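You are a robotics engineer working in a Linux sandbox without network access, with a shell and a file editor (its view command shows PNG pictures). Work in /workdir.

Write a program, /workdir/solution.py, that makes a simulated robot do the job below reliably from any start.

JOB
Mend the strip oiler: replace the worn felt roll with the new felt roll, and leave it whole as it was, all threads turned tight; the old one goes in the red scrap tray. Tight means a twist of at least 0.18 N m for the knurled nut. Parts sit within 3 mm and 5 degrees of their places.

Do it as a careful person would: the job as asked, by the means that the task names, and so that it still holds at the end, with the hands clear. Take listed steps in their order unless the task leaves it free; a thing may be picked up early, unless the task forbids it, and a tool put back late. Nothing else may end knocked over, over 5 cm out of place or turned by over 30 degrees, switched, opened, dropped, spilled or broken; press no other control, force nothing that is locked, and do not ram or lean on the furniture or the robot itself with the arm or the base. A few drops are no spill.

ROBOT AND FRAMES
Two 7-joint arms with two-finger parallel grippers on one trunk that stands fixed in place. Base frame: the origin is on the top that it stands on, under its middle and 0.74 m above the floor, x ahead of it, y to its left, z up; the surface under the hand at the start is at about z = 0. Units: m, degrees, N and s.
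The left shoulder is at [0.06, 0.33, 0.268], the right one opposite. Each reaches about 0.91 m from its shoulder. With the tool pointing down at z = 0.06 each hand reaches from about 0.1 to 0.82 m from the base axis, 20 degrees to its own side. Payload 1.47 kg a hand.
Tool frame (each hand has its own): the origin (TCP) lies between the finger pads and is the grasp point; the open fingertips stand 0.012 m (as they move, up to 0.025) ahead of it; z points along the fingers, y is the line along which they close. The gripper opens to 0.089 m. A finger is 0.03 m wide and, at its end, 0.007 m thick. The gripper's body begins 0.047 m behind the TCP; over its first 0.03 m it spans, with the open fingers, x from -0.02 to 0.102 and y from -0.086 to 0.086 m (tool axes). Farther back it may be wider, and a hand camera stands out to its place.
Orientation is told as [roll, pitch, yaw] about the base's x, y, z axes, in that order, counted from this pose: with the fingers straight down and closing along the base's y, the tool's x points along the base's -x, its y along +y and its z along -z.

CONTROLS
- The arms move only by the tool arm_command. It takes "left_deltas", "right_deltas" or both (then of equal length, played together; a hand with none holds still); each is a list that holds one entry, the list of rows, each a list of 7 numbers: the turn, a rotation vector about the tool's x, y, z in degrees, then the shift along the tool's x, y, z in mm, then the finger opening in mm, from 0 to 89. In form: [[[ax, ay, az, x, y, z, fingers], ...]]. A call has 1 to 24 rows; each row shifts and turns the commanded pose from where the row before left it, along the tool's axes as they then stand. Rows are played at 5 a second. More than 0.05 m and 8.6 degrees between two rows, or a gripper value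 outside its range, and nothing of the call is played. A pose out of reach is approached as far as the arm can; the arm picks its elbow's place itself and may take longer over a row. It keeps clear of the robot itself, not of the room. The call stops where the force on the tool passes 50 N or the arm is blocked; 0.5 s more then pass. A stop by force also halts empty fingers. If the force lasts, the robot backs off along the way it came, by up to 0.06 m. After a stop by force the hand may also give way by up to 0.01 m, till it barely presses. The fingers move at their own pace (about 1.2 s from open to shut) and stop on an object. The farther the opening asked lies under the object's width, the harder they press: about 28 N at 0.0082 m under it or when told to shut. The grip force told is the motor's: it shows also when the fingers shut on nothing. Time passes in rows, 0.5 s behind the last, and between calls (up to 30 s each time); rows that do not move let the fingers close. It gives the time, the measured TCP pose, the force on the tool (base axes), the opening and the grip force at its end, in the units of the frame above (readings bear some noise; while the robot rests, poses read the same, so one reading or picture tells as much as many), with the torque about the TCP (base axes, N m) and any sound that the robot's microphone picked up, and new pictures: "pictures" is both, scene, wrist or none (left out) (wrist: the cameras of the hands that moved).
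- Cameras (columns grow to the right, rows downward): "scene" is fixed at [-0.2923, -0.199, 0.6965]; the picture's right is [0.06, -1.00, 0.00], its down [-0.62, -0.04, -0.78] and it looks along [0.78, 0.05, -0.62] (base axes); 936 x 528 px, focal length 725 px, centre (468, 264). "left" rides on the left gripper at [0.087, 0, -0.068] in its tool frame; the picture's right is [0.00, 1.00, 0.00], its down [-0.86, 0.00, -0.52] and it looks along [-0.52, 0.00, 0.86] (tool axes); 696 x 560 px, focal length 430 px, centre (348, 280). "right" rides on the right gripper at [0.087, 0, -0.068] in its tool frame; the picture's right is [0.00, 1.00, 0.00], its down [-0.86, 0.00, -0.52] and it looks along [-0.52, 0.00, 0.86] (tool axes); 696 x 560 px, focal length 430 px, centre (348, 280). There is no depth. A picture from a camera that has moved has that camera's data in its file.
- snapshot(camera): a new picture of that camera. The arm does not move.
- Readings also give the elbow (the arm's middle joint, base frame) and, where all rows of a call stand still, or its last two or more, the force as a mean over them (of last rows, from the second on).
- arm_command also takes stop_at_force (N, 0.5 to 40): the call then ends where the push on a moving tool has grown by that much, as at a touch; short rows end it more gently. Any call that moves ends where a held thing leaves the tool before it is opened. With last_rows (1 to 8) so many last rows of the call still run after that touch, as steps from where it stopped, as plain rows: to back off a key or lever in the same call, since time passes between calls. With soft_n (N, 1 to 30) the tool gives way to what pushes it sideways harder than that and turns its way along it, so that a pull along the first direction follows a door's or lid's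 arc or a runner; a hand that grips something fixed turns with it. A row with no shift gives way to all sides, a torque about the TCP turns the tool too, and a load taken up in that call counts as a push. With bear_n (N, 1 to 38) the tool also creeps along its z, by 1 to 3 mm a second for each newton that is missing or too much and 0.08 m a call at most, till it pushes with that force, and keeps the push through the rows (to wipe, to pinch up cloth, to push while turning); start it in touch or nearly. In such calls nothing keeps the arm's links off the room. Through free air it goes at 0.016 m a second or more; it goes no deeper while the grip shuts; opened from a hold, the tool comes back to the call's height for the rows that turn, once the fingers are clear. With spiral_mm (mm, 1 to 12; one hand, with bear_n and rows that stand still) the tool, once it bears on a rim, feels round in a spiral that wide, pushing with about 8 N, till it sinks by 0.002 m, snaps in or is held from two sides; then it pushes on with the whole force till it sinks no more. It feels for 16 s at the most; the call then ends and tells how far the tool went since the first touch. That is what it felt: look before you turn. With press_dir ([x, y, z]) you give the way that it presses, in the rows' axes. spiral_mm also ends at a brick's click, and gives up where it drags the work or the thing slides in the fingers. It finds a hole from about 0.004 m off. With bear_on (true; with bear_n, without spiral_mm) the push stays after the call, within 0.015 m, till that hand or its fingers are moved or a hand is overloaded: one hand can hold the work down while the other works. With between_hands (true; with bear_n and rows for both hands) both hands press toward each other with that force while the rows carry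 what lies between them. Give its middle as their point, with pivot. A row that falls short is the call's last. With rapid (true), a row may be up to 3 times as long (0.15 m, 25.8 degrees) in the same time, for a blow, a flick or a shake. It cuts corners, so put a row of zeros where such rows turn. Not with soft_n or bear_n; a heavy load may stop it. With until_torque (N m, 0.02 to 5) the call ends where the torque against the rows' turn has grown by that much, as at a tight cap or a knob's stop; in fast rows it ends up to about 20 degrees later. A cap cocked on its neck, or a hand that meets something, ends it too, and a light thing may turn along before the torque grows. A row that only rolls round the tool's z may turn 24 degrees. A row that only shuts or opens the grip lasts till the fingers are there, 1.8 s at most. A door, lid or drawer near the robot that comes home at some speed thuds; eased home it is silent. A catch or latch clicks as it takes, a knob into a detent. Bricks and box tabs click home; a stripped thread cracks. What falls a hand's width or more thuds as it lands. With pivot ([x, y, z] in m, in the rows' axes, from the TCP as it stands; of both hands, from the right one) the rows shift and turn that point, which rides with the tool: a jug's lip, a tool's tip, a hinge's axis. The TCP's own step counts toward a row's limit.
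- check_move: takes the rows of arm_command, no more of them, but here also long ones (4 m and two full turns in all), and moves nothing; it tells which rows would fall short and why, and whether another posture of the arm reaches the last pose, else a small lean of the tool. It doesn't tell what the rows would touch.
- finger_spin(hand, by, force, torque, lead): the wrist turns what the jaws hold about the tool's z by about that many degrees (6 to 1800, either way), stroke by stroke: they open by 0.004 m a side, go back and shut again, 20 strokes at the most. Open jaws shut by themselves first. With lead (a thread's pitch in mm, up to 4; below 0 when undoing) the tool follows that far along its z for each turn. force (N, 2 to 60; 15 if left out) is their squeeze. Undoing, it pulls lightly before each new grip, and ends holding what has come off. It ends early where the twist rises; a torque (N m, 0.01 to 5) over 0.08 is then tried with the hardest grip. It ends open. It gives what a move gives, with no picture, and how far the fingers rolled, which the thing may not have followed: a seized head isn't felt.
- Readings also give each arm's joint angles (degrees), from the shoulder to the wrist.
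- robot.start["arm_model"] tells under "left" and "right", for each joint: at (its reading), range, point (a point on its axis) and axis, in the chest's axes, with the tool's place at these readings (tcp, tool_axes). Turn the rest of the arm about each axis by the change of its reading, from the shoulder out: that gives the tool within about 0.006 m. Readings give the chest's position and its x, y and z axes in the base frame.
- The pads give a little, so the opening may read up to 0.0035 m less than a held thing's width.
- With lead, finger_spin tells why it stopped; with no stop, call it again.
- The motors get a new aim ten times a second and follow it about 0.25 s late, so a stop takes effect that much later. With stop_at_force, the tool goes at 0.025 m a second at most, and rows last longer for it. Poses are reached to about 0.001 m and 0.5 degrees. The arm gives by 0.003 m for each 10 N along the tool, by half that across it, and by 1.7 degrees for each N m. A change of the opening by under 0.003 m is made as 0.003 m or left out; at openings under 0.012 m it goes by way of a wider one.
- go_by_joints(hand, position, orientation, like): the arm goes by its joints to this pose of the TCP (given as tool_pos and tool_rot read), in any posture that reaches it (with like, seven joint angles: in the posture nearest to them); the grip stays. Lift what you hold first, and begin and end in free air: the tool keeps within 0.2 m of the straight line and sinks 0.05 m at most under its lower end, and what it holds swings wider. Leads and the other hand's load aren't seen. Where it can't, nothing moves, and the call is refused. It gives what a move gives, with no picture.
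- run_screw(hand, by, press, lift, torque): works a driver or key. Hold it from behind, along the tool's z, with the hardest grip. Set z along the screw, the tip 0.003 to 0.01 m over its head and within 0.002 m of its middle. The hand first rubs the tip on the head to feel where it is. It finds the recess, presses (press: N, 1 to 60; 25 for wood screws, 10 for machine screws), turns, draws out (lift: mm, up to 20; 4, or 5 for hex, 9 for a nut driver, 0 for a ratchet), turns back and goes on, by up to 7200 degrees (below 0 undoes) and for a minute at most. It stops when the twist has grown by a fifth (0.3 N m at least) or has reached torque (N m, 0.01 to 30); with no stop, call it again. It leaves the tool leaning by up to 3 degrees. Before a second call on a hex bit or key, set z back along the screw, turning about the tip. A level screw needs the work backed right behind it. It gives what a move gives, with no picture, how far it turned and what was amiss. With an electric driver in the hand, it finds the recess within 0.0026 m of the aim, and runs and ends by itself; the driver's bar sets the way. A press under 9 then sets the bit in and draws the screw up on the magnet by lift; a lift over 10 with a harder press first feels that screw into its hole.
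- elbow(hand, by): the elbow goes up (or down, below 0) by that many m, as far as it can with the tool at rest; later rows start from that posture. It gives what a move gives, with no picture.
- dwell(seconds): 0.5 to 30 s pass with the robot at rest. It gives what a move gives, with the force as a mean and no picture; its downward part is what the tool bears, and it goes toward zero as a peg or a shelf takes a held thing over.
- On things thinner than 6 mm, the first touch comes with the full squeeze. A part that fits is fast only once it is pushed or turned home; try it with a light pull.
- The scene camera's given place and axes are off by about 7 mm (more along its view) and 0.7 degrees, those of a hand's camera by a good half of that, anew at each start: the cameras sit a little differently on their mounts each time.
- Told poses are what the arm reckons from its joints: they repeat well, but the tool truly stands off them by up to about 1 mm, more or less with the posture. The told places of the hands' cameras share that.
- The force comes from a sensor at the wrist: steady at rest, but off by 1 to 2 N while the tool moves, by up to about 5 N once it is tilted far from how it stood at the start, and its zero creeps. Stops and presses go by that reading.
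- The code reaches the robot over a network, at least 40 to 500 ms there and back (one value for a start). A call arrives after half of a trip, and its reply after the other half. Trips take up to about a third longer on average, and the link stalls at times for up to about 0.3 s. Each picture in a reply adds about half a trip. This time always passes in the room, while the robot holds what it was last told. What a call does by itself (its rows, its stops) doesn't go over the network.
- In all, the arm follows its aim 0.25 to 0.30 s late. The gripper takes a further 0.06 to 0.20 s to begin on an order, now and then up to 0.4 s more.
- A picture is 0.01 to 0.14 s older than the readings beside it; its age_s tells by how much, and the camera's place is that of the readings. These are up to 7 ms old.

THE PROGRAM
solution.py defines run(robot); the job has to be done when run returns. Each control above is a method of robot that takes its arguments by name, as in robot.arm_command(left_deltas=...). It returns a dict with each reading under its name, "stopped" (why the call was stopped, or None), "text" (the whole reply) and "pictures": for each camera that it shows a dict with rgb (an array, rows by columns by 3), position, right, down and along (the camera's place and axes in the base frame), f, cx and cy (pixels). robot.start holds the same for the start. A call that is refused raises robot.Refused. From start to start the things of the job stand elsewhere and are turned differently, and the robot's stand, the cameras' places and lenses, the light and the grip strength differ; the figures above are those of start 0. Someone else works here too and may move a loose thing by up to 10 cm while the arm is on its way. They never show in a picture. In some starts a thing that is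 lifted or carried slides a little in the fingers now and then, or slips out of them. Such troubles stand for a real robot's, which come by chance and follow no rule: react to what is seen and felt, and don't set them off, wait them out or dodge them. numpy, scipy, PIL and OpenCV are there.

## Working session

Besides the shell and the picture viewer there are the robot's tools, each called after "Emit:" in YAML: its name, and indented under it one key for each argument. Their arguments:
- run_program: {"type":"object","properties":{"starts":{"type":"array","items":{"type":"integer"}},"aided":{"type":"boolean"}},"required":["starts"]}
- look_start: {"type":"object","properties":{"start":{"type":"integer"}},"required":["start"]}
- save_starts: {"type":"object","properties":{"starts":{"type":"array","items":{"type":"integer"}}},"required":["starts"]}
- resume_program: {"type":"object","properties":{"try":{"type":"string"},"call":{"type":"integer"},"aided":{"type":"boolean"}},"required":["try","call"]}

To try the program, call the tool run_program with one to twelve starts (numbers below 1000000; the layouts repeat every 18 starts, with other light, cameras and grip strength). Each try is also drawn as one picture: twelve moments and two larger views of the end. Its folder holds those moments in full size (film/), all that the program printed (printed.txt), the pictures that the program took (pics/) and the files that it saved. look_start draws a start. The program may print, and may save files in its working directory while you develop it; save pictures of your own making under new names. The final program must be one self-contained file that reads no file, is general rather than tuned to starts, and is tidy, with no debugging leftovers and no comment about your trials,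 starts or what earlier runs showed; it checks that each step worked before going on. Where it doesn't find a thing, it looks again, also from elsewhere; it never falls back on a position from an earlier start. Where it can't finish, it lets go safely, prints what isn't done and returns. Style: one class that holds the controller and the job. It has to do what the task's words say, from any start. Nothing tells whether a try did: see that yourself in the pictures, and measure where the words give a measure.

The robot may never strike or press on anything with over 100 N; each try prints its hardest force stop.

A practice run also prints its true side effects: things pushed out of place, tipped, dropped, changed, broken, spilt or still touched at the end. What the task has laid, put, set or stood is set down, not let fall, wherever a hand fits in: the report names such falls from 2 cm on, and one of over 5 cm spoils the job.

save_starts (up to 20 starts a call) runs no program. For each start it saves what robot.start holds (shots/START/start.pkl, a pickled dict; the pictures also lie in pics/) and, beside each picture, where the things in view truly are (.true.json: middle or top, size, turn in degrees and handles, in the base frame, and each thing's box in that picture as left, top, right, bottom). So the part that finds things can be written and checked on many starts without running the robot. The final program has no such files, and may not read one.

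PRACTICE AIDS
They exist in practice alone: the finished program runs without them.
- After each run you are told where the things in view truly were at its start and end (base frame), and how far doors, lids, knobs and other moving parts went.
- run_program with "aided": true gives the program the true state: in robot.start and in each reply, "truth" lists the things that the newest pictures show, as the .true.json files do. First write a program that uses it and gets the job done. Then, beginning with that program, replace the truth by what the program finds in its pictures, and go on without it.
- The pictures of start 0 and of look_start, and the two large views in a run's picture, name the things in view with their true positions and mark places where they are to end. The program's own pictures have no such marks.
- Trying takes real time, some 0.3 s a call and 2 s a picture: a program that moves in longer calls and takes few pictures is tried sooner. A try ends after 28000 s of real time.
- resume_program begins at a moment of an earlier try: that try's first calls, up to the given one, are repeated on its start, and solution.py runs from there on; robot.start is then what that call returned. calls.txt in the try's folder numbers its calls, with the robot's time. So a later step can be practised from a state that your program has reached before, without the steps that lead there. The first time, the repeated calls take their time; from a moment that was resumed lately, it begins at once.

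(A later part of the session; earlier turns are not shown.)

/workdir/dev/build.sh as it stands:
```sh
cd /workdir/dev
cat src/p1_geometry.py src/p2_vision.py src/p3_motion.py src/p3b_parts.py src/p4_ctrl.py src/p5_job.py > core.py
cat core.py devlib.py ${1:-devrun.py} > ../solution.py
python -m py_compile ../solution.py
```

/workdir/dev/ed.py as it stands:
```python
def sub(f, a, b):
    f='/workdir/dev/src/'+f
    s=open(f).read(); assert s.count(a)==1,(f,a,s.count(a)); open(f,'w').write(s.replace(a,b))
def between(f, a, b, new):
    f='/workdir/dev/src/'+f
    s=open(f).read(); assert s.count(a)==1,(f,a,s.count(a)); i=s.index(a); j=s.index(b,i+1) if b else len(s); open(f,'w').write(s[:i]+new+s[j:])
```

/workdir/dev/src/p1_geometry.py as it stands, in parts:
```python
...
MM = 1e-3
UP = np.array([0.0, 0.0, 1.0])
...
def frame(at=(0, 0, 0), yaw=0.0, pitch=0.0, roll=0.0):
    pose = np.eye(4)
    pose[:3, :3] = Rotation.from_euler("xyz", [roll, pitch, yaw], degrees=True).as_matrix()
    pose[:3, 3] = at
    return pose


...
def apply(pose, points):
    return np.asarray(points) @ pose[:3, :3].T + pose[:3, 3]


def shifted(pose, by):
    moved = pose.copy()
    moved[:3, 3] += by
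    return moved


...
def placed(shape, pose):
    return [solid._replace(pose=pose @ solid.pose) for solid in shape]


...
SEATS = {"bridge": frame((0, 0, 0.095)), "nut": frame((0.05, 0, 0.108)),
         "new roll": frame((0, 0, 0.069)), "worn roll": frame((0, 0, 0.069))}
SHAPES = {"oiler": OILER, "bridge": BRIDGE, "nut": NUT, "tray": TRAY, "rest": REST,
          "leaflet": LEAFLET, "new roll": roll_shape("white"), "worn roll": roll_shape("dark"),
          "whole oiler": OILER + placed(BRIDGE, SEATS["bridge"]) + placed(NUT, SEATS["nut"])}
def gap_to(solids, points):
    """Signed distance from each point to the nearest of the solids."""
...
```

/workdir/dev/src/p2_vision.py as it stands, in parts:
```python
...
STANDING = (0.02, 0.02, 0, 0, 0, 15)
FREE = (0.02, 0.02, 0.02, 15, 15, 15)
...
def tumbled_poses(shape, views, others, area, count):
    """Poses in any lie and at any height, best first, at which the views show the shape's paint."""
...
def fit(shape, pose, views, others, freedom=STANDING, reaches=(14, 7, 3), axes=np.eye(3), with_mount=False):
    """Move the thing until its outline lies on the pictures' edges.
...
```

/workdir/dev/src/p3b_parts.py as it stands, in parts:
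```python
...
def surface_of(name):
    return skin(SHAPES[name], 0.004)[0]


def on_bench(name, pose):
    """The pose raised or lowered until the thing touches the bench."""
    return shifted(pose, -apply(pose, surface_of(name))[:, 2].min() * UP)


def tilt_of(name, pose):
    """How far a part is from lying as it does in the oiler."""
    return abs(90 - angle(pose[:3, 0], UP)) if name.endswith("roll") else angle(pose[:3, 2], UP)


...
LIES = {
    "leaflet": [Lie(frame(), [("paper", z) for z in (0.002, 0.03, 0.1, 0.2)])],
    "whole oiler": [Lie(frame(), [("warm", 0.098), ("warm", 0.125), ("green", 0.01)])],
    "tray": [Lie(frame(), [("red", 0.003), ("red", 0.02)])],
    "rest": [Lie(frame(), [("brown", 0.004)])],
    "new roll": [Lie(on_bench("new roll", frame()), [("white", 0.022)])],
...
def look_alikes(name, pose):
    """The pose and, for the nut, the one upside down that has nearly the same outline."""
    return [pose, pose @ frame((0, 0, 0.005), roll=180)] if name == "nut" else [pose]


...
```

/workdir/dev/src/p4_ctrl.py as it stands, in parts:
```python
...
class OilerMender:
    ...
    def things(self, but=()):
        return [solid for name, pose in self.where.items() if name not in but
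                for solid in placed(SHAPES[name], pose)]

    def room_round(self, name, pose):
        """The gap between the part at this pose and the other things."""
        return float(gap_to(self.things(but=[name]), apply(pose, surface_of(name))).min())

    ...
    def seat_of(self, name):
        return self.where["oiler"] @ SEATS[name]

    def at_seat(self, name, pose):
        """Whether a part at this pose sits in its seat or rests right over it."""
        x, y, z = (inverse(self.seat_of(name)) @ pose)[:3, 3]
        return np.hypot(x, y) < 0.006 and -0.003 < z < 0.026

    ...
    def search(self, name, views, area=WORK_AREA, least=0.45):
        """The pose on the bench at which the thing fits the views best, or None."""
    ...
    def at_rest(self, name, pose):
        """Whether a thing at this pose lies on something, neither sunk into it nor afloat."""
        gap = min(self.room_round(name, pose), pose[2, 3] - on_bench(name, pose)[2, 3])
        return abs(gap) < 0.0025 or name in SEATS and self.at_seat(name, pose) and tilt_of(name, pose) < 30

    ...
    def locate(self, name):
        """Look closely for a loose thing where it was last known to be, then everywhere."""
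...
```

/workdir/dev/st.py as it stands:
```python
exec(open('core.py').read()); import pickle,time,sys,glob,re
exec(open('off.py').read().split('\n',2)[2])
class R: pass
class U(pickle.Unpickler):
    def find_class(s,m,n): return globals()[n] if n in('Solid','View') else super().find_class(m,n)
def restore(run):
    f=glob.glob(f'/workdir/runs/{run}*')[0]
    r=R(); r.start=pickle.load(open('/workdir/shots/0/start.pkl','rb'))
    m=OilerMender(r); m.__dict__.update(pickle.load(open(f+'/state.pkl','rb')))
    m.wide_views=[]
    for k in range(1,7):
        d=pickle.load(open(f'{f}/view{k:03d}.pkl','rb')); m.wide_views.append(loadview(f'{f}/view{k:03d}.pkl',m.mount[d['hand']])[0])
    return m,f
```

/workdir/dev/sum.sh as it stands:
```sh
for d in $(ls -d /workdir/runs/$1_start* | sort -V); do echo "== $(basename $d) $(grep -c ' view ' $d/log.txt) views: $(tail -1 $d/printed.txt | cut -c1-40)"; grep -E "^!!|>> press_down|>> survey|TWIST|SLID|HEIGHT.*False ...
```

```bash
cd /workdir/dev; sh build.sh; time python3 t22.py 024_start21 024_start18 2>&1 | cut -c1-200
```

```text
024 21 new roll 20  [ 498.4 -203.6   17.9] axis [-0.96  0.27  0.  ] 0.74 1.7s | T None 1.7s
024 21 bridge 27  [207.  -61.2   5. ] axis [0. 0. 1.] 0.84 1.3s | T 0.74 [207.  -61.4   4.1] axis [-0. -0.  1.] 1.6s
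024 21 nut 34  [ 328.  -162.6    8. ] axis [0. 0. 1.] 0.75 1.6s | T 0.51 [ 328.3 -164.5   12.7] axis [-0.17  0.61 -0.78] 2.3s
024 21 nut 39 S [430.9 -65.2  20.5] axis [ 0.07  0.64 -0.76] 0.64 3.0s | T 0.64 [430.9 -65.2  20.5] axis [ 0.07  0.64 -0.76] 2.2s
024 21 nut 42  [431.6 -64.6  16.2] axis [-0.16  0.31  0.94] 0.55 3.5s | T 0.56 [432.3 -64.   21.6] axis [-0.59  0.12 -0.8 ] 2.3s
024 21 nut 45  [431.  -63.2  19.5] axis [ 0.12 -0.06 -0.99] 0.66 3.5s | T 0.50 [432.9 -62.6  19. ] axis [-0.68 -0.33 -0.66] 2.2s
024 21 nut 49  [430.9 -63.4  19.7] axis [ 0.18 -0.07 -0.98] 0.67 3.5s | T 0.47 [431.5 -64.5  18. ] axis [-0.28  0.82  0.49] 2.3s
024 21 nut 53  [431.5 -63.4  20. ] axis [ 0.14  0.01 -0.99] 0.68 3.5s | T 0.46 [431.7 -64.5  18.9] axis [-0.27  0.83  0.49] 2.3s
024 21 nut 57  [431.3 -63.2  19.9] axis [ 0.03 -0.04 -1.  ] 0.71 1.5s | T 0.51 [431.8 -64.5  18.4] axis [-0.17  0.86  0.47] 2.2s
024 21 nut 61  [431.5 -63.3  19.9] axis [ 0.03 -0.04 -1.  ] 0.71 1.5s | T 0.51 [429.6 -60.9  22.8] axis [ 0.75 -0.66 -0.05] 2.3s
024 18 new roll 20  [255.6  55.   17.9] axis [0.65 0.76 0.  ] 0.79 1.6s | T 0.67 [255.4  54.8  17.9] axis [-0.65 -0.76 -0.  ] 1.7s
024 18 bridge 27  [ 343.6 -427.     5. ] axis [0. 0. 1.] 0.88 1.3s | T 0.78 [ 343.7 -427.     5.4] axis [0. 0. 1.] 1.6s
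024 18 nut 34  [ 344.3 -267.7    8. ] axis [0. 0. 1.] 0.85 2.0s | T 0.64 [ 344.  -265.7   12.9] axis [ 0.15 -0.62 -0.77] 2.3s
024 18 nut 39 S [ 287.5 -262.2    8. ] axis [-0.  0. -1.] 0.75 1.7s | T 0.71 [ 287.8 -262.1    8.9] axis [ 0.01 -0.08 -1.  ] 2.3s
024 18 nut 43 S [ 284.6 -267.6    8. ] axis [-0.  0. -1.] 0.76 2.0s | T 0.60 [ 284.7 -267.4    4. ] axis [ 0.02 -0.06  1.  ] 2.3s
024 18 nut 50  [ 347.4 -310.6   12.7] axis [-0.7   0.71  0.  ] 0.84 1.6s | T 0.79 [ 347.4 -310.7   13.3] axis [-0.69  0.72 -0.03] 2.4s
024 18 nut 53  [ 347.4 -310.9   12.7] axis [-0.7   0.71 -0.  ] 0.86 1.6s | T 0.77 [ 347.4 -310.9   12.8] axis [-0.69  0.72  0.01] 2.4s
024 18 nut 58 S [ 306.9 -199.6    8. ] axis [ 0. -0. -1.] 0.76 1.3s | T 0.51 [ 307.3 -199.6    3.8] axis [-0.04 -0.    1.  ] 2.3s
024 18 nut 65  [ 343.7 -273.2   12.7] axis [-0.71  0.7   0.  ] 0.86 2.0s | T 0.85 [ 343.7 -273.2   13.4] axis [-0.72  0.69  0.03] 2.3s
024 18 nut 68  [ 343.9 -273.5   12.7] axis [-0.7   0.71 -0.  ] 0.86 2.0s | T 0.78 [ 343.8 -273.6   13.1] axis [-0.71  0.7   0.02] 2.4s
024 18 nut 72 S [ 338.2 -279.5   12.7] axis [-0.73  0.68  0.  ] 0.79 1.9s | T 0.79 [ 338.3 -279.6   13.8] axis [-0.73  0.69 -0.04] 2.3s
024 18 nut 79  [ 344.2 -268.8    8. ] axis [-0.  0. -1.] 0.76 1.9s | T 0.46 [ 344.9 -265.8    7.3] axis [-0.14 -0.98 -0.15] 2.2s
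024 18 nut 82  [ 344.1 -268.7    8. ] axis [-0. -0. -1.] 0.76 1.8s | T 0.53 [ 346.  -268.6    7.9] axis [-0.74 -0.08 -0.67] 2.2s
024 18 nut 89  [ 349.3 -308.4   12.7] axis [-0.71  0.71  0.  ] 0.85 1.5s | T 0.76 [ 349.2 -308.4   13. ] axis [-0.71  0.7   0.02] 2.3s
real	1m43.143s
user	1m43.551s
sys	0m0.351s
```

```bash
cd /workdir/dev; python3 v1.py 024_start21 39 40 41; cat v1.py; cat off.py
```

```text
exec(open('st.py').read())
import sys
run=sys.argv[1]; ims=[]
for k in map(int,sys.argv[2:]):
    v,d=loadview(f'/workdir/runs/{run}/view{k:03d}.pkl')
    name=d['held'] or 'nut'
    pose=d['tool']@d['in_tool'] if d['held'] else d['where'][name]
    c=project(v,pose[:3,3]).astype(int); R=90
    def crop(im,s):
        im=cv2.copyMakeBorder(im,R*s,R*s,R*s,R*s,0); return im[c[1]*s:(c[1]+2*R)*s,c[0]*s:(c[0]+2*R)*s]
    ims.append(crop(draw(v,[(name,pose,(0,0,255))],2),2))
    p=SHAPES[name][0].paint
    ims.append(crop(cv2.resize(cv2.cvtColor((v.paints[p]*255).astype(np.uint8),cv2.COLOR_GRAY2BGR),None,fx=2,fy=2),2))
n=len(ims)//2
cv2.imwrite('/workdir/view/v1.png',tile(ims[0::2]+ims[1::2],n))
import glob, pickle, time, sys
exec(open('src/p1_geometry.py').read()); exec(open('src/p2_vision.py').read())
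def true_poses(t):
    P = {}
    for k, n in (('tray', 'red scrap tray'), ('rest', 'roll rest'), ('leaflet', 'leaflet')):
        if n in t: P[k] = frame((*t[n]['centre'][:2], 0), t[n]['yaw'])
    for k, n in (('new roll', 'new felt roll'), ('worn roll', 'worn felt roll'), ('nut', 'knurled nut')):
        if n in t: P[k] = frame(t[n]['centre'], t[n]['yaw'])
    if 'oiler bridge' in t:
        P['bridge'] = frame(np.array(t['oiler bridge']['centre']) - [0, 0, .019], t['oiler bridge']['yaw'])
        P['oiler'] = P['bridge'] @ inverse(SEATS['bridge'])
    return P
def loadview(f, mount=None):
    d = pickle.load(open(f, 'rb'))
    return make_view(d['hand'], d['picture'], d['mount'] if mount is None else mount, [Solid(*x) for x in d['robot']]), d
def folder(i): return f'/workdir/runs/{"009" if i < 9 else "010"}_start{i}'
def load(i):
    L = [loadview(f) for f in sorted(glob.glob(folder(i) + '/view*.pkl'))]
    return [v for v, d in L], true_poses(L[-1][1]['truth'])
def err(p, t, sym=360):
    if p is None: return 'none'
    d = (p[:3, 3] - t[:3, 3]) * 1e3
    return f'{d[0]:5.1f},{d[1]:5.1f},{d[2]:5.1f} y{(yaw_of(p) - yaw_of(t) + sym / 2) % sym - sym / 2:5.1f}'
def draw(view, items, scale=1.0, matches=None):
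    im = np.clip((view.colour * .35) ** .7 * 255, 0, 255).astype(np.uint8)[:, :, ::-1].copy()
    im = cv2.resize(im, None, fx=scale, fy=scale, interpolation=cv2.INTER_CUBIC if scale > 1 else cv2.INTER_AREA)
    for name, pose, col in items:
        if pose is None: continue
        sol = placed(SHAPES[name] if isinstance(name, str) else name, pose)
        eye = view.pose[:3, 3]
        for s in sol:
            p = outline(s, eye, .002)[0]
            p = p[in_sight(sol, eye, p, .004)]
            for u in (project(view, p) + .5) * scale - .5:
                if 0 <= u[0] < im.shape[1] - 1 and 0 <= u[1] < im.shape[0] - 1: im[int(round(u[1])), int(round(u[0]))] = col
    return im
def tile(ims, cols):
    ims = list(ims)
    H = max(i.shape[0] for i in ims); W = max(i.shape[1] for i in ims)
    ims = [cv2.copyMakeBorder(i, 0, H - i.shape[0], 0, W - i.shape[1], 0) for i in ims]
    while len(ims) % cols: ims.append(ims[0] * 0)
    return np.vstack([np.hstack(ims[k:k + cols]) for k in range(0, len(ims), cols)])
```

View /workdir/view/v1.png

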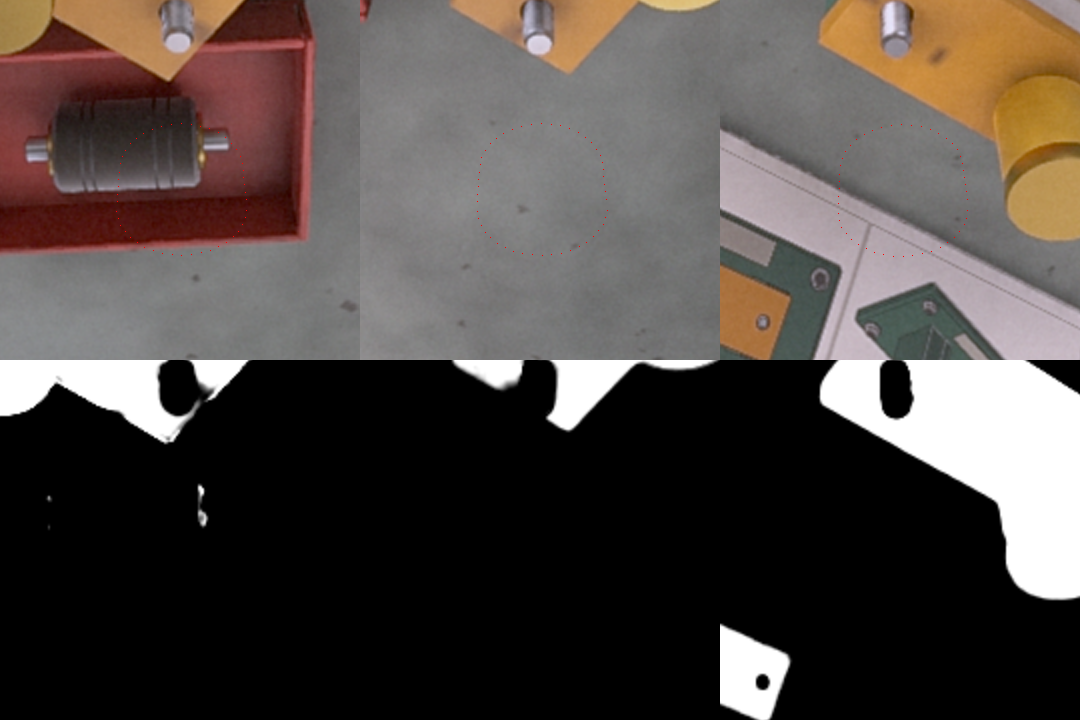

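```bash
cd /workdir/dev; python3 v1.py 024_start21 42 43 44
```

```text
(no output)
```

View /workdir/view/v1.png

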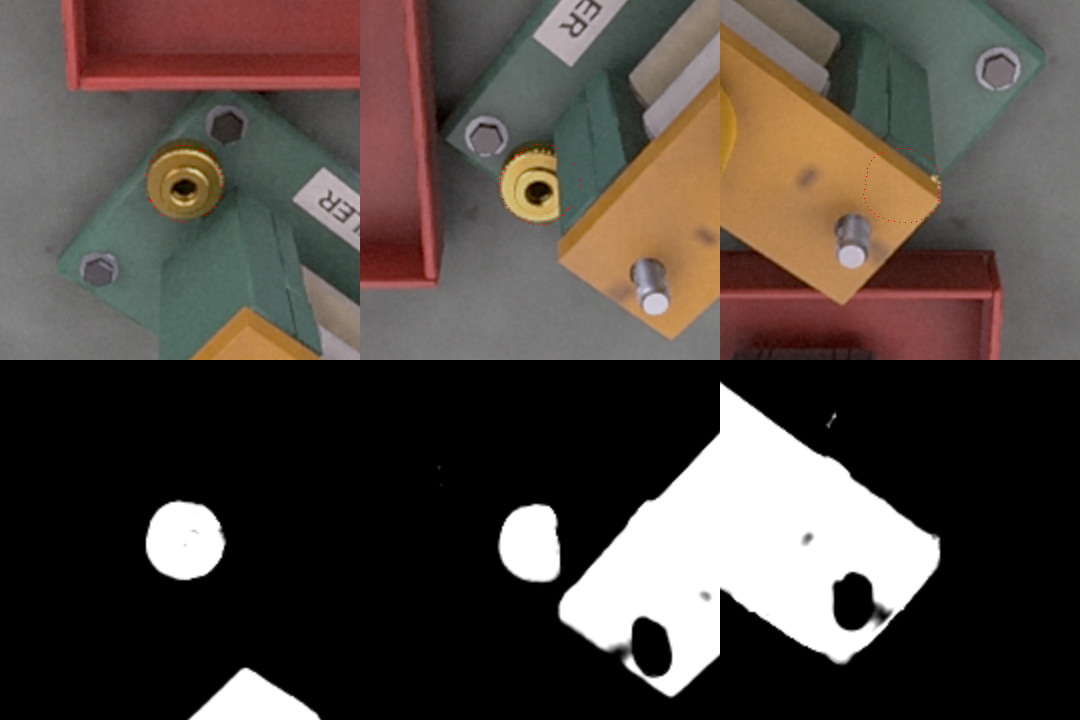

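```bash
cd /workdir/dev; cat > e1.py <<'EOF'
from ed import *
between('p4_ctrl.py', '    def at_rest(self', '    def locate(self', '''    def at_rest(self, name, pose):
        """Whether a thing at this pose lies on something, neither sunk into it nor afloat."""
        if name in SEATS and self.at_seat(name, pose):
            return tilt_of(name, pose) < (4 if name == "nut" else 30)
        return abs(min(self.room_round(name, pose), pose[2, 3] - on_bench(name, pose)[2, 3])) < 0.0025

    def lies_like(self, name, pose):
        """The part in each of its usual lies, as near to this pose as may be, on whatever is under it."""
        column = pose[:3, 3] * [1, 1, 0] + np.arange(13)[:, None] * MM * UP
        ground = column[np.flatnonzero(gap_to(self.things(but=[name]), column) < 0.1 * MM).max(initial=0)]
        solids = placed(SHAPES[name], pose)
        return [min((frame(ground, yaw) @ lie.pose for yaw in range(0, 360, 15)),
                    key=lambda laid: gap_to(solids, apply(laid, surface_of(name))).mean()) for lie in LIES[name]]

    def fits_from(self, name, guesses, views):
        """(merit, pose) for the poses near the guesses that the views bear out."""
        shape, others, found = SHAPES[name], self.things(but=[name]), []
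        for guess, freedom in product(guesses, (STANDING, FREE)):
            for variant in look_alikes(name, guess):
                result = fit(shape, variant, views, others, freedom)
                if result.support > 0.6 and result.count > 15:
                    doubt = 0.1 * (freedom is FREE) + 0.15 * (not self.at_rest(name, result.pose))
                    found.append(((result.support - doubt) * result.count / (result.count + 10), result.pose))
        return found

    def recognise(self, name, views, area):
        """A loose thing's pose: as it was, on the bench, over its seat or tumbled anyhow; or None."""
        def best_with(guesses):
            found.extend(self.fits_from(name, guesses, views))
            return max(found, key=lambda pair: pair[0])

        if not views:
            return None
        found = [(0.0, None)]
        likely = [pose for pose in (self.where[name], self.search(name, views, area)) if pose is not None]
        if name not in SEATS:
            return best_with(likely)[1]
        merit, pose = best_with(likely + [shifted(self.seat_of(name), rise * UP) for rise in (0, 0.008, 0.016, 0.024)])
        if merit < 0.68:
            tumbled = tumbled_poses(SHAPES[name], views, self.things(but=[name]), area, 6)
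            pose = best_with(tumbled)[1]
            pose = best_with(self.lies_like(name, tumbled[0] if pose is None else pose))[1]
        return pose

''')
EOF
python3 e1.py; sh build.sh; (python3 t22.py 024_start21 > o1.txt 2>&1 &  python3 t22.py 023_start26 > o2.txt 2>&1; wait); cut -c1-100 o1.txt o2.txt
```

```text
024 21 new roll 20  [ 498.4 -203.6   17.9] axis [-0.96  0.27  0.  ] 0.74 1.6s | T None 1.6s
024 21 bridge 27  [207.  -61.2   5. ] axis [0. 0. 1.] 0.84 1.2s | T 0.74 [207.  -61.4   4.1] axis [-
024 21 nut 34  [ 328.  -162.6    8. ] axis [0. 0. 1.] 0.75 1.5s | T 0.51 [ 328.3 -164.5   12.7] axis
024 21 nut 39 S [431.  -63.4  20. ] axis [-0.  0. -1.] 0.70 3.7s | T 0.64 [430.9 -65.2  20.5] axis [
024 21 nut 42  [431.1 -63.2  20. ] axis [-0.  0. -1.] 0.67 4.1s | T 0.56 [432.3 -64.   21.6] axis [-
024 21 nut 45  [431.1 -63.3  20. ] axis [ 0. -0. -1.] 0.67 4.2s | T 0.50 [432.9 -62.6  19. ] axis [-
024 21 nut 49  [431.  -63.5  20. ] axis [ 0.  0. -1.] 0.65 4.2s | T 0.47 [431.5 -64.5  18. ] axis [-
024 21 nut 53  [431.5 -63.4  20. ] axis [-0.  0. -1.] 0.67 4.2s | T 0.46 [431.7 -64.5  18.9] axis [-
024 21 nut 57  [431.3 -63.2  19.9] axis [ 0.03 -0.04 -1.  ] 0.71 1.4s | T 0.51 [431.8 -64.5  18.4] a
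024 21 nut 61  [431.5 -63.3  19.9] axis [ 0.03 -0.04 -1.  ] 0.71 1.5s | T 0.51 [429.6 -60.9  22.8] a
023 26 nut 12 S [ 444. -169.  116.] axis [0. 0. 1.] 0.78 1.3s | T None 2.2s
023 26 bridge 19 S [ 348.7 -286.2   20.5] axis [-0.72  0.67 -0.16] 0.92 1.4s | T 0.81 [ 348.7 -286.1
023 26 bridge 26  [ 350.3 -415.1    5. ] axis [0. 0. 1.] 0.87 1.2s | T 0.78 [ 350.2 -415.2    4.8] a
023 26 new roll 32  [190.8 -38.5  22.8] axis [-0.95 -0.26  0.19] 0.72 2.6s | T 0.66 [190.8 -38.5  22
023 26 bridge 39  [ 350.2 -415.2    5. ] axis [0. 0. 1.] 0.88 1.2s | T 0.78 [ 350.2 -415.3    4.6] a
023 26 nut 46  [ 350.6 -220.5    8. ] axis [0. 0. 1.] 0.87 1.7s | T 0.70 [ 350.5 -220.5    7.2] axis
023 26 nut 53  [ 443.8 -169.   108. ] axis [0. 0. 1.] 0.70 1.5s | T None 0.9s
023 26 nut 56  [ 443.7 -168.9  108. ] axis [0. 0. 1.] 0.68 3.2s | T None 1.7s
023 26 nut 59  [ 443.7 -169.3  108. ] axis [0. 0. 1.] 0.68 2.6s | T None 1.1s
023 26 nut 62  [ 444.  -169.7  108. ] axis [0. 0. 1.] 0.66 2.7s | T None 1.3s
023 26 nut 65  [ 443.8 -168.8  109.6] axis [-0.03 -0.02  1.  ] 0.72 2.8s | T None 1.3s
023 26 nut 68  [ 443.8 -168.9  110.2] axis [-0.01 -0.03  1.  ] 0.73 2.5s | T None 1.1s
023 26 nut 71  [ 443.8 -169.1  110.7] axis [-0.04 -0.02  1.  ] 0.73 2.5s | T None 1.0s
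023 26 nut 74  [ 444.  -169.1  113. ] axis [-0.04 -0.01  1.  ] 0.77 1.5s | T None 1.4s
```

```bash
cd /workdir/dev; sh build.sh; rm -rf src_025; cp -r src src_025; df -h /workdir | tail -1
```

```text
/dev/vda        252G  5.1G   77G   7% /
```

Emit:
run_program:
  starts: [18,21,9,13,26,30,31,32,33,34]
  aided: true

```text
start 18: the program ran to its end; ended at 810 s after 288 calls; force stops 0; side effects: none; picture: runs/025_start18/film.png
truly, at the start (base frame, m): new felt roll middle [0.257, 0.056, 0.018], turned -131.0 degrees; oiler bridge middle [0.284, -0.087, 0.114], turned -45.0 degrees; knurled nut middle [0.32, -0.122, 0.108], turned -45.0 degrees; worn felt roll middle [0.284, -0.087, 0.069], turned -45.0 degrees; scrap top [0.513, -0.261, 0.004], turned -50.0 degrees; leaflet middle [0.454, 0.081, 0.133], turned -45.0 degrees; red scrap tray middle [0.513, -0.261, 0.015], turned -50.0 degrees
truly, at the end (base frame, m): new felt roll middle [0.285, -0.088, 0.069], turned -45.0 degrees; oiler bridge middle [0.284, -0.087, 0.114], turned -45.0 degrees; knurled nut middle [0.32, -0.122, 0.108], turned -47.0 degrees; worn felt roll middle [0.513, -0.262, 0.022], turned 130.0 degrees; scrap top [0.513, -0.261, 0.004], turned -50.0 degrees
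Trouble: the bridge slipped out of the fingers.
The oiler is mended.

start 21: the program ran to its end; ended at 792 s after 309 calls; force stops 0; side effects: none; picture: runs/025_start21/film.png
truly, at the start (base frame, m): new felt roll middle [0.499, -0.205, 0.018], turned -16.0 degrees; oiler bridge middle [0.508, -0.084, 0.114], turned 176.0 degrees; knurled nut middle [0.458, -0.08, 0.108], turned 176.0 degrees; worn felt roll middle [0.508, -0.084, 0.069], turned 176.0 degrees; scrap top [0.41, 0.032, 0.004], turned -145.0 degrees; red scrap tray middle [0.41, 0.032, 0.015], turned -145.0 degrees; leaflet middle [0.603, -0.333, 0.133], turned 176.0 degrees
truly, at the end (base frame, m): new felt roll middle [0.508, -0.083, 0.069], turned -4.0 degrees; oiler bridge middle [0.507, -0.084, 0.114], turned 176.0 degrees; knurled nut middle [0.458, -0.08, 0.108], turned -152.0 degrees; worn felt roll middle [0.411, 0.033, 0.022], turned -145.0 degrees; scrap top [0.411, 0.032, 0.004], turned -145.0 degrees; leaflet middle [0.603, -0.333, 0.133], turned 176.0 degrees
Trouble: the nut slipped out of the fingers.
The oiler is mended.

start 9: the program ran to its end; ended at 805 s after 330 calls; force stops 0; side effects: none; picture: runs/025_start9/film.png
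truly, at the start (base frame, m): new felt roll middle [0.206, 0.055, 0.018], turned 90.0 degrees; oiler bridge middle [0.33, 0.05, 0.114], turned -143.0 degrees; knurled nut middle [0.29, 0.02, 0.108], turned -143.0 degrees; worn felt roll middle [0.33, 0.05, 0.069], turned -143.0 degrees; scrap top [0.111, -0.117, 0.004], turned -165.0 degrees; roll rest middle [0.494, 0.198, 0.017], turned -143.0 degrees; leaflet middle [0.54, -0.041, 0.133], turned -141.0 degrees
truly, at the end (base frame, m): new felt roll middle [0.329, 0.05, 0.069], turned -143.0 degrees; oiler bridge middle [0.33, 0.05, 0.114], turned -143.0 degrees; knurled nut middle [0.29, 0.02, 0.108], turned -6.0 degrees; worn felt roll middle [0.112, -0.12, 0.022], turned 15.0 degrees; scrap top [0.111, -0.117, 0.004], turned -165.0 degrees
Trouble: the bridge slipped out of the fingers.
Trouble: the nut has moved.
Trouble: the nut slipped out of the fingers.
The oiler is mended.

start 13: the program ran to its end; ended at 1059 s after 441 calls; force stops 0; side effects: none; picture: runs/025_start13/film.png
truly, at the start (base frame, m): new felt roll middle [0.215, 0.122, 0.018], turned 69.0 degrees; oiler bridge middle [0.315, -0.076, 0.114], turned -43.0 degrees; knurled nut middle [0.352, -0.11, 0.108], turned -43.0 degrees; worn felt roll middle [0.315, -0.076, 0.069], turned -43.0 degrees; scrap top [0.346, -0.272, 0.004], turned -66.0 degrees; leaflet middle [0.49, 0.009, 0.133], turned -48.0 degrees; red scrap tray middle [0.346, -0.272, 0.015], turned -66.0 degrees
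truly, at the end (base frame, m): new felt roll middle [0.315, -0.076, 0.069], turned 138.0 degrees; oiler bridge middle [0.316, -0.076, 0.114], turned -43.0 degrees; knurled nut middle [0.352, -0.11, 0.108], turned 139.0 degrees; worn felt roll middle [0.348, -0.272, 0.022], turned 114.0 degrees; scrap top [0.346, -0.272, 0.004], turned -66.0 degrees
Trouble: the nut slipped out of the fingers.
Trouble: the bridge did not come to rest in its place.
The oiler is mended.

start 26: the program ran to its end; ended at 974 s after 404 calls; force stops 0; side effects: none; picture: runs/025_start26/film.png
truly, at the start (base frame, m): new felt roll middle [0.191, -0.038, 0.023], turned 15.0 degrees; oiler bridge middle [0.406, -0.137, 0.114], turned -40.0 degrees; knurled nut middle [0.444, -0.169, 0.108], turned -40.0 degrees; worn felt roll middle [0.406, -0.137, 0.069], turned -40.0 degrees; scrap top [0.496, -0.305, 0.004], turned -57.0 degrees; leaflet middle [0.582, -0.064, 0.133], turned -46.0 degrees; red scrap tray middle [0.496, -0.305, 0.015], turned -57.0 degrees; roll rest middle [0.131, -0.044, 0.017], turned -69.0 degrees
truly, at the end (base frame, m): new felt roll middle [0.406, -0.137, 0.069], turned 140.0 degrees; oiler bridge middle [0.406, -0.137, 0.114], turned -40.0 degrees; knurled nut middle [0.444, -0.169, 0.108], turned -50.0 degrees; worn felt roll middle [0.497, -0.307, 0.022], turned -57.0 degrees; scrap top [0.497, -0.305, 0.004], turned -57.0 degrees
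Trouble: the nut slipped out of the fingers.
The oiler is mended.

start 30: the program ran to its end; ended at 861 s after 307 calls; force stops 0; side effects: none; picture: runs/025_start30/film.png
truly, at the start (base frame, m): new felt roll middle [0.174, 0.101, 0.018], turned -53.0 degrees; oiler bridge middle [0.303, -0.136, 0.114], turned -53.0 degrees; knurled nut middle [0.333, -0.176, 0.108], turned -53.0 degrees; worn felt roll middle [0.303, -0.136, 0.069], turned -53.0 degrees; scrap top [0.359, -0.392, 0.004], turned -26.0 degrees; red scrap tray middle [0.359, -0.392, 0.015], turned -26.0 degrees; leaflet middle [0.51, -0.065, 0.133], turned -57.0 degrees; roll rest middle [0.154, 0.027, 0.017], turned -53.0 degrees
truly, at the end (base frame, m): new felt roll middle [0.303, -0.136, 0.069], turned -53.0 degrees; oiler bridge middle [0.303, -0.136, 0.114], turned -53.0 degrees; knurled nut middle [0.333, -0.176, 0.108], turned -28.0 degrees; worn felt roll middle [0.359, -0.391, 0.022], turned -25.0 degrees; scrap top [0.36, -0.392, 0.004], turned -26.0 degrees; red scrap tray middle [0.36, -0.392, 0.015], turned -26.0 degrees
Trouble: the nut has moved.
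The oiler is mended.

start 31: the program crashed; ended at 727 s after 264 calls; force stops 0; side effects: none; picture: runs/025_start31/film.png
truly, at the start (base frame, m): new felt roll middle [0.215, 0.122, 0.018], turned 69.0 degrees; oiler bridge middle [0.315, -0.076, 0.114], turned -43.0 degrees; knurled nut middle [0.352, -0.11, 0.108], turned -43.0 degrees; worn felt roll middle [0.315, -0.076, 0.069], turned -43.0 degrees; scrap top [0.346, -0.272, 0.004], turned -66.0 degrees; red scrap tray middle [0.346, -0.272, 0.015], turned -66.0 degrees; leaflet middle [0.49, 0.009, 0.133], turned -48.0 degrees; roll rest middle [0.14, 0.059, 0.017], turned -43.0 degrees
truly, at the end (base frame, m): new felt roll middle [0.315, -0.075, 0.069], turned 137.0 degrees; oiler bridge middle [0.315, -0.076, 0.114], turned -43.0 degrees; knurled nut middle [0.352, -0.11, 0.108], turned 97.0 degrees; worn felt roll middle [0.346, -0.273, 0.022], turned 114.0 degrees; scrap top [0.346, -0.272, 0.004], turned -66.0 degrees
Trouble: the bridge did not come to rest in its place.
The oiler is mended.
Traceback (most recent call last):
  File "solution.py", line 1612, in run
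    pickle.dump({k: v for k, v in m.__dict__.items() if k not in ('robot', 'wide_views')}, open('state.pkl', 'wb'))
    ~~~~~~~~~~~^^^^^^^^^^^^^^^^^^^^^^^^^^^^^^^^^^^^^^^^^^^^^^^^^^^^^^^^^^^^^^^^^^^^^^^^^^^^^^^^^^^^^^^^^^^^^^^^^^^^
_pickle.PicklingError: Can't pickle <class '<run_path>.Solid'>: import of module '<run_path>' failed

start 32: the program ran to its end; ended at 867 s after 293 calls; force stops 0; side effects: none; picture: runs/025_start32/film.png
truly, at the start (base frame, m): new felt roll middle [0.194, -0.146, 0.018], turned 122.0 degrees; oiler bridge middle [0.34, -0.092, 0.114], turned -58.0 degrees; knurled nut middle [0.367, -0.134, 0.108], turned -58.0 degrees; worn felt roll middle [0.34, -0.092, 0.069], turned -58.0 degrees; scrap top [0.416, -0.286, 0.004], turned -61.0 degrees; leaflet middle [0.527, -0.05, 0.133], turned -53.0 degrees; red scrap tray middle [0.416, -0.286, 0.015], turned -61.0 degrees; roll rest middle [0.205, 0.083, 0.017], turned -58.0 degrees
truly, at the end (base frame, m): new felt roll middle [0.34, -0.093, 0.069], turned 123.0 degrees; oiler bridge middle [0.34, -0.092, 0.114], turned -57.0 degrees; knurled nut middle [0.367, -0.134, 0.108], turned -111.0 degrees; worn felt roll middle [0.416, -0.287, 0.022], turned -61.0 degrees; scrap top [0.416, -0.286, 0.004], turned -61.0 degrees; red scrap tray middle [0.416, -0.286, 0.015], turned -61.0 degrees
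The oiler is mended.

start 33: the program ran to its end; ended at 713 s after 247 calls; force stops 0; side effects: none; picture: runs/025_start33/film.png
truly, at the start (base frame, m): new felt roll middle [0.612, 0.018, 0.018], turned -166.0 degrees; oiler bridge middle [0.521, 0.078, 0.114], turned -167.0 degrees; knurled nut middle [0.472, 0.067, 0.108], turned -167.0 degrees; worn felt roll middle [0.521, 0.078, 0.069], turned -167.0 degrees; scrap top [0.331, 0.159, 0.004], turned 163.0 degrees; red scrap tray middle [0.331, 0.159, 0.015], turned 163.0 degrees; leaflet middle [0.565, -0.124, 0.133], turned -166.0 degrees
truly, at the end (base frame, m): new felt roll middle [0.521, 0.078, 0.069], turned 13.0 degrees; oiler bridge middle [0.521, 0.078, 0.114], turned -167.0 degrees; knurled nut middle [0.472, 0.067, 0.108], turned -165.0 degrees; worn felt roll middle [0.332, 0.159, 0.022], turned 163.0 degrees; scrap top [0.332, 0.159, 0.004], turned 163.0 degrees
The oiler is mended.

start 34: the program ran to its end; ended at 755 s after 263 calls; force stops 0; side effects: none; picture: runs/025_start34/film.png
truly, at the start (base frame, m): new felt roll middle [0.206, -0.094, 0.018], turned 0.0 degrees; oiler bridge middle [0.325, -0.151, 0.114], turned -48.0 degrees; knurled nut middle [0.359, -0.188, 0.108], turned -48.0 degrees; worn felt roll middle [0.325, -0.151, 0.069], turned -48.0 degrees; scrap top [0.482, -0.395, 0.004], turned -68.0 degrees; leaflet middle [0.466, -0.052, 0.133], turned -47.0 degrees; red scrap tray middle [0.482, -0.395, 0.015], turned -68.0 degrees; roll rest middle [0.164, -0.001, 0.017], turned -48.0 degrees
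truly, at the end (base frame, m): new felt roll middle [0.325, -0.15, 0.069], turned -48.0 degrees; oiler bridge middle [0.326, -0.151, 0.114], turned -48.0 degrees; knurled nut middle [0.359, -0.188, 0.108], turned -99.0 degrees; worn felt roll middle [0.481, -0.394, 0.022], turned 112.0 degrees; scrap top [0.482, -0.395, 0.004], turned -68.0 degrees; red scrap tray middle [0.482, -0.395, 0.015], turned -68.0 degrees
The oiler is mended.
```

```bash
cd /workdir/dev; sh sum.sh 025; grep -n -B22 -A16 "^!! the bridge did not" ../runs/025_start31/log.txt | cut -c1-230
```

```text
== 025_start9 55 views: The oiler is mended.
!! the bridge slipped out of the fingers|NOT is_done new roll|>> press_down 20|>> press_down 3|>> press_down 20|NOT is_done bridge|NOT is_done nut|NOT is_there nut|!! the nut has moved|NOT is_done nut|!! the nut slipped out of the fingers|NOT is_done nut|TWIST 0.28
== 025_start13 64 views: The oiler is mended.
!! the nut slipped out of the fingers|NOT is_done nut|SLID nut [-2.5 -0.4  0.6] 3.2|NOT is_there nut|NOT is_done nut|NOT is_done nut|NOT is_there nut|NOT is_done new roll|NOT is_done bridge|>> press_down 20|>> press_down 3|>> press_down 20|>> press_down 3|>> press_down 20|>> press_down 3|>> press_down 20|HEIGHT bridge seat False 23.6|!! the bridge did not come to rest in its place|SLID bridge [-2.1  0.6  2. ] 11.0|NOT is_done nut|>> press_down 20|TWIST 0.3
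== 025_start18 46 views: The oiler is mended.
NOT is_done new roll|NOT is_done bridge|!! the bridge slipped out of the fingers|NOT is_done bridge|>> press_down 20|NOT is_done nut|TWIST 0.3
== 025_start21 51 views: The oiler is mended.
SLID bridge [-0.5  0.2  3.1] 4.6|NOT is_done new roll|>> press_down 20|NOT is_done bridge|NOT is_done nut|SLID nut [ 1.  -0.2 -1.7] 1.4|!! the nut slipped out of the fingers|NOT is_done nut|>> press_down 20|TWIST 0.28
== 025_start26 70 views: The oiler is mended.
SLID bridge [0.7 0.7 2.4] 4.3|NOT is_done new roll|NOT is_done bridge|NOT is_done nut|!! the nut slipped out of the fingers|NOT is_done nut|NOT is_there nut|NOT is_done nut|NOT is_done nut|SLID nut [ 1.1  0.1 -1.7] 1.5|NOT is_there nut|NOT is_done nut|NOT is_done nut|TWIST 0.26
== 025_start30 49 views: The oiler is mended.
NOT is_done new roll|>> press_down 20|NOT is_done bridge|>> press_down 20|>> press_down 3|>> press_down 20|NOT is_done nut|NOT is_there nut|!! the nut has moved|NOT is_done nut|>> press_down 20|TWIST 0.27
== 025_start31 43 views: _pickle.PicklingError: Can't pickle <cla
SLID bridge [-0.1  0.4  4.2] 4.2|HEIGHT bridge bench False 19.5|!! the bridge did not come to rest in its place|SLID bridge [-0.4  0.1 19.2] 2.1|NOT is_done new roll|NOT is_done bridge|NOT is_done nut|TWIST 0.29
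== 025_start32 47 views: The oiler is mended.
SLID bridge [-0.4 -0.   4.3] 2.6|NOT is_done new roll|SLID new roll [1.1 0.5 1.9] 1.0|NOT is_done bridge|>> press_down 20|>> press_down 3|>> press_down 20|NOT is_done nut|>> calibrate|TWIST 0.28
== 025_start33 41 views: The oiler is mended.
NOT is_done new roll|NOT is_done bridge|NOT is_done nut|TWIST 0.27
== 025_start34 42 views: The oiler is mended.
SLID nut [ 0.3 -0.1  2.1] 2.3|NOT is_done new roll|NOT is_done bridge|SLID bridge [0.  0.3 5.1] 3.1|NOT is_done nut|TWIST 0.32
136-      HELD bridge true-model in tool [0.3 0.2 0.3] tilt 0 model tilt 0.0
137-      fit bridge v1 sup 0.83 n180 at [314.5 -76.2 140.8] yaw -43.0 moved [-0.6  0.1  0.5] [-0.3 -0.1 -0. ]
138-      fit bridge v1 sup 0.83 n180 at [314.5 -76.2 140.8] yaw -43.0 moved [-0.6  0.1  6.5] [-0.3 -0.1 -0. ]
139-      fit bridge v1 sup 0.82 n181 at [314.5 -76.2 140.8] yaw -43.0 moved [-0.6  0.1 12.5] [-0.3 -0.1 -0. ]
140-      fit bridge v1 sup 0.82 n181 at [314.5 -76.2 140.8] yaw -43.0 moved [-0.6  0.1 18.5] [-0.3 -0.1 -0. ]
141->> put bench
142-   .92 t333.4 arm_co r n12  [0.4264, -0.206, 0.1751] [0.0, 0.4, -125.8] F [-0.4, 0.2, -2.2] M [-0.03, -0.05, -0.01] w 0.0283 28.4 q [16, -12, 3, 139, 1, 53, -36]  
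143-   .93 t336.4 arm_co r n12  [0.5364, -0.3358, 0.1743] [0.1, 0.1, 151.0] F [-0.1, 0.2, -2.1] M [-0.02, -0.02, -0.01] w 0.0283 28.1 q [3, 5, -4, 121, 0, 55, 28]  
144-   .94 t337.6 arm_co r n2  [0.5554, -0.3563, 0.175] [0.1, 0.1, 136.8] F [-0.2, 0.2, -2.2] M [-0.02, -0.03, -0.02] w 0.0283 28.1 q [2, 8, -6, 116, 1, 56, 40]  
145-   .95 t339.0 arm_co r n4  [0.5549, -0.3565, 0.0855] [0.3, 0.6, 136.9] F [-0.1, 0.1, -1.9] M [-0.01, 0.0, -0.01] w 0.0283 28.2 q [2, 16, -5, 122, 1, 42, 39]  
146->> see_in_hand
147-   .96 view 15
148-      HELD bridge true-model in tool [-0.2 -0.5  4.3] tilt 0 model tilt 0.3
149-      fit bridge v1 sup 0.89 n182 at [ 554.5 -356.8   46.1] yaw 141.0 moved [-0.4 -0.3 -4.2] [0.1 0.8 4.1]
150-      fit bridge v1 sup 0.89 n181 at [ 554.5 -356.8   46.1] yaw 141.0 moved [-0.4 -0.3  1.8] [0.  0.8 4.1]
151-      fit bridge v1 sup 0.89 n182 at [ 554.5 -356.8   46.1] yaw 141.0 moved [-0.4 -0.3  7.8] [0.  0.8 4.1]
152-      fit bridge v1 sup 0.89 n181 at [ 554.5 -356.8   46.1] yaw 141.0 moved [-0.4 -0.3 13.8] [0.  0.8 4.1]
153-   SLID bridge [-0.1  0.4  4.2] 4.2
154->> lower bench
155-   .97 t340.2 arm_co r n1  [0.5551, -0.3562, 0.0896] [-0.1, 1.0, 133.1] F [-0.3, 0.4, -2.2] M [-0.05, -0.03, -0.01] w 0.0283 28.1 q [3, 16, -6, 122, 1, 42, 43]  
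156-   .98 t343.7 arm_co r n24 {'stop_at_force': 4.0} [0.556, -0.3563, 0.0639] [-0.1, 1.0, 133.2] F [0.0, -0.1, -2.0] M [0.01, 0.01, -0.01] w 0.0289 28.9 q [3, 19, -6, 123, 2, 38, 43] stopped in row 14 (right hand): the force on t
157-   HEIGHT bridge bench False 19.5
158:!! the bridge did not come to rest in its place
159-   .99 t345.4 arm_co r n5  [0.5552, -0.3567, 0.1086] [-0.1, 1.0, 133.1] F [-0.1, 0.2, -2.2] M [-0.03, -0.01, -0.02] w 0.0289 28.2 q [3, 14, -6, 121, 1, 44, 43]  
160->> move bridge bench 1
161->> put bench
162-   .101 t347.7 arm_co r n6  [0.4341, -0.4361, 0.1077] [-0.8, 0.9, 132.7] F [-0.2, 0.1, -2.1] M [-0.01, -0.01, -0.02] w 0.0289 28.1 q [-4, -5, -12, 145, -1, 39, 32]  
163-   .102 t348.5 arm_co r n1  [0.4348, -0.4361, 0.0886] [-0.3, 1.0, 132.7] F [-0.3, 0.5, -2.5] M [-0.05, -0.03, -0.02] w 0.0289 27.9 q [-4, -2, -12, 145, -1, 36, 32]  
164->> see_in_hand
165-   .103 view 16
166-      HELD bridge true-model in tool [-0.4 -0.2 19.2] tilt 0 model tilt 0.1
167-      fit bridge v1 sup 0.99 n163 at [ 434.8 -436.2   30. ] yaw 139.0 moved [ -0.1   0.  -19.2] [-0.2  0.1  2.1]
168-      fit bridge v1 sup 0.99 n163 at [ 434.8 -436.2   30. ] yaw 139.0 moved [ -0.1   0.  -13.2] [-0.2  0.1  2.1]
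169-      fit bridge v1 sup 0.99 n163 at [ 434.8 -436.2   30. ] yaw 139.0 moved [-0.1  0.  -7.2] [-0.2  0.1  2.1]
170-      fit bridge v1 sup 0.99 n163 at [ 434.8 -436.2   30. ] yaw 139.0 moved [-0.1  0.  -1.2] [-0.2  0.1  2.1]
171-   SLID bridge [-0.4  0.1 19.2] 2.1
172->> lower bench
173-   .104 t349.7 arm_co r n1  [0.4347, -0.4368, 0.1083] [-0.9, 0.8, 130.4] F [-0.1, -0.1, -2.2] M [0.02, -0.01, -0.01] w 0.0289 27.9 q [-4, -5, -12, 144, -1, 39, 34]  
174-   .105 t354.8 arm_co r n24 {'stop_at_force': 4.0} [0.4355, -0.437, 0.0641] [-0.9, 0.8, 130.5] F [-0.2, 0.1, -2.1] M [-0.02, -0.02, -0.01] w 0.0289 28.1 q [-4, 2, -12, 146, 1, 31, 32] stopped in row 22 (right hand): the force 
```

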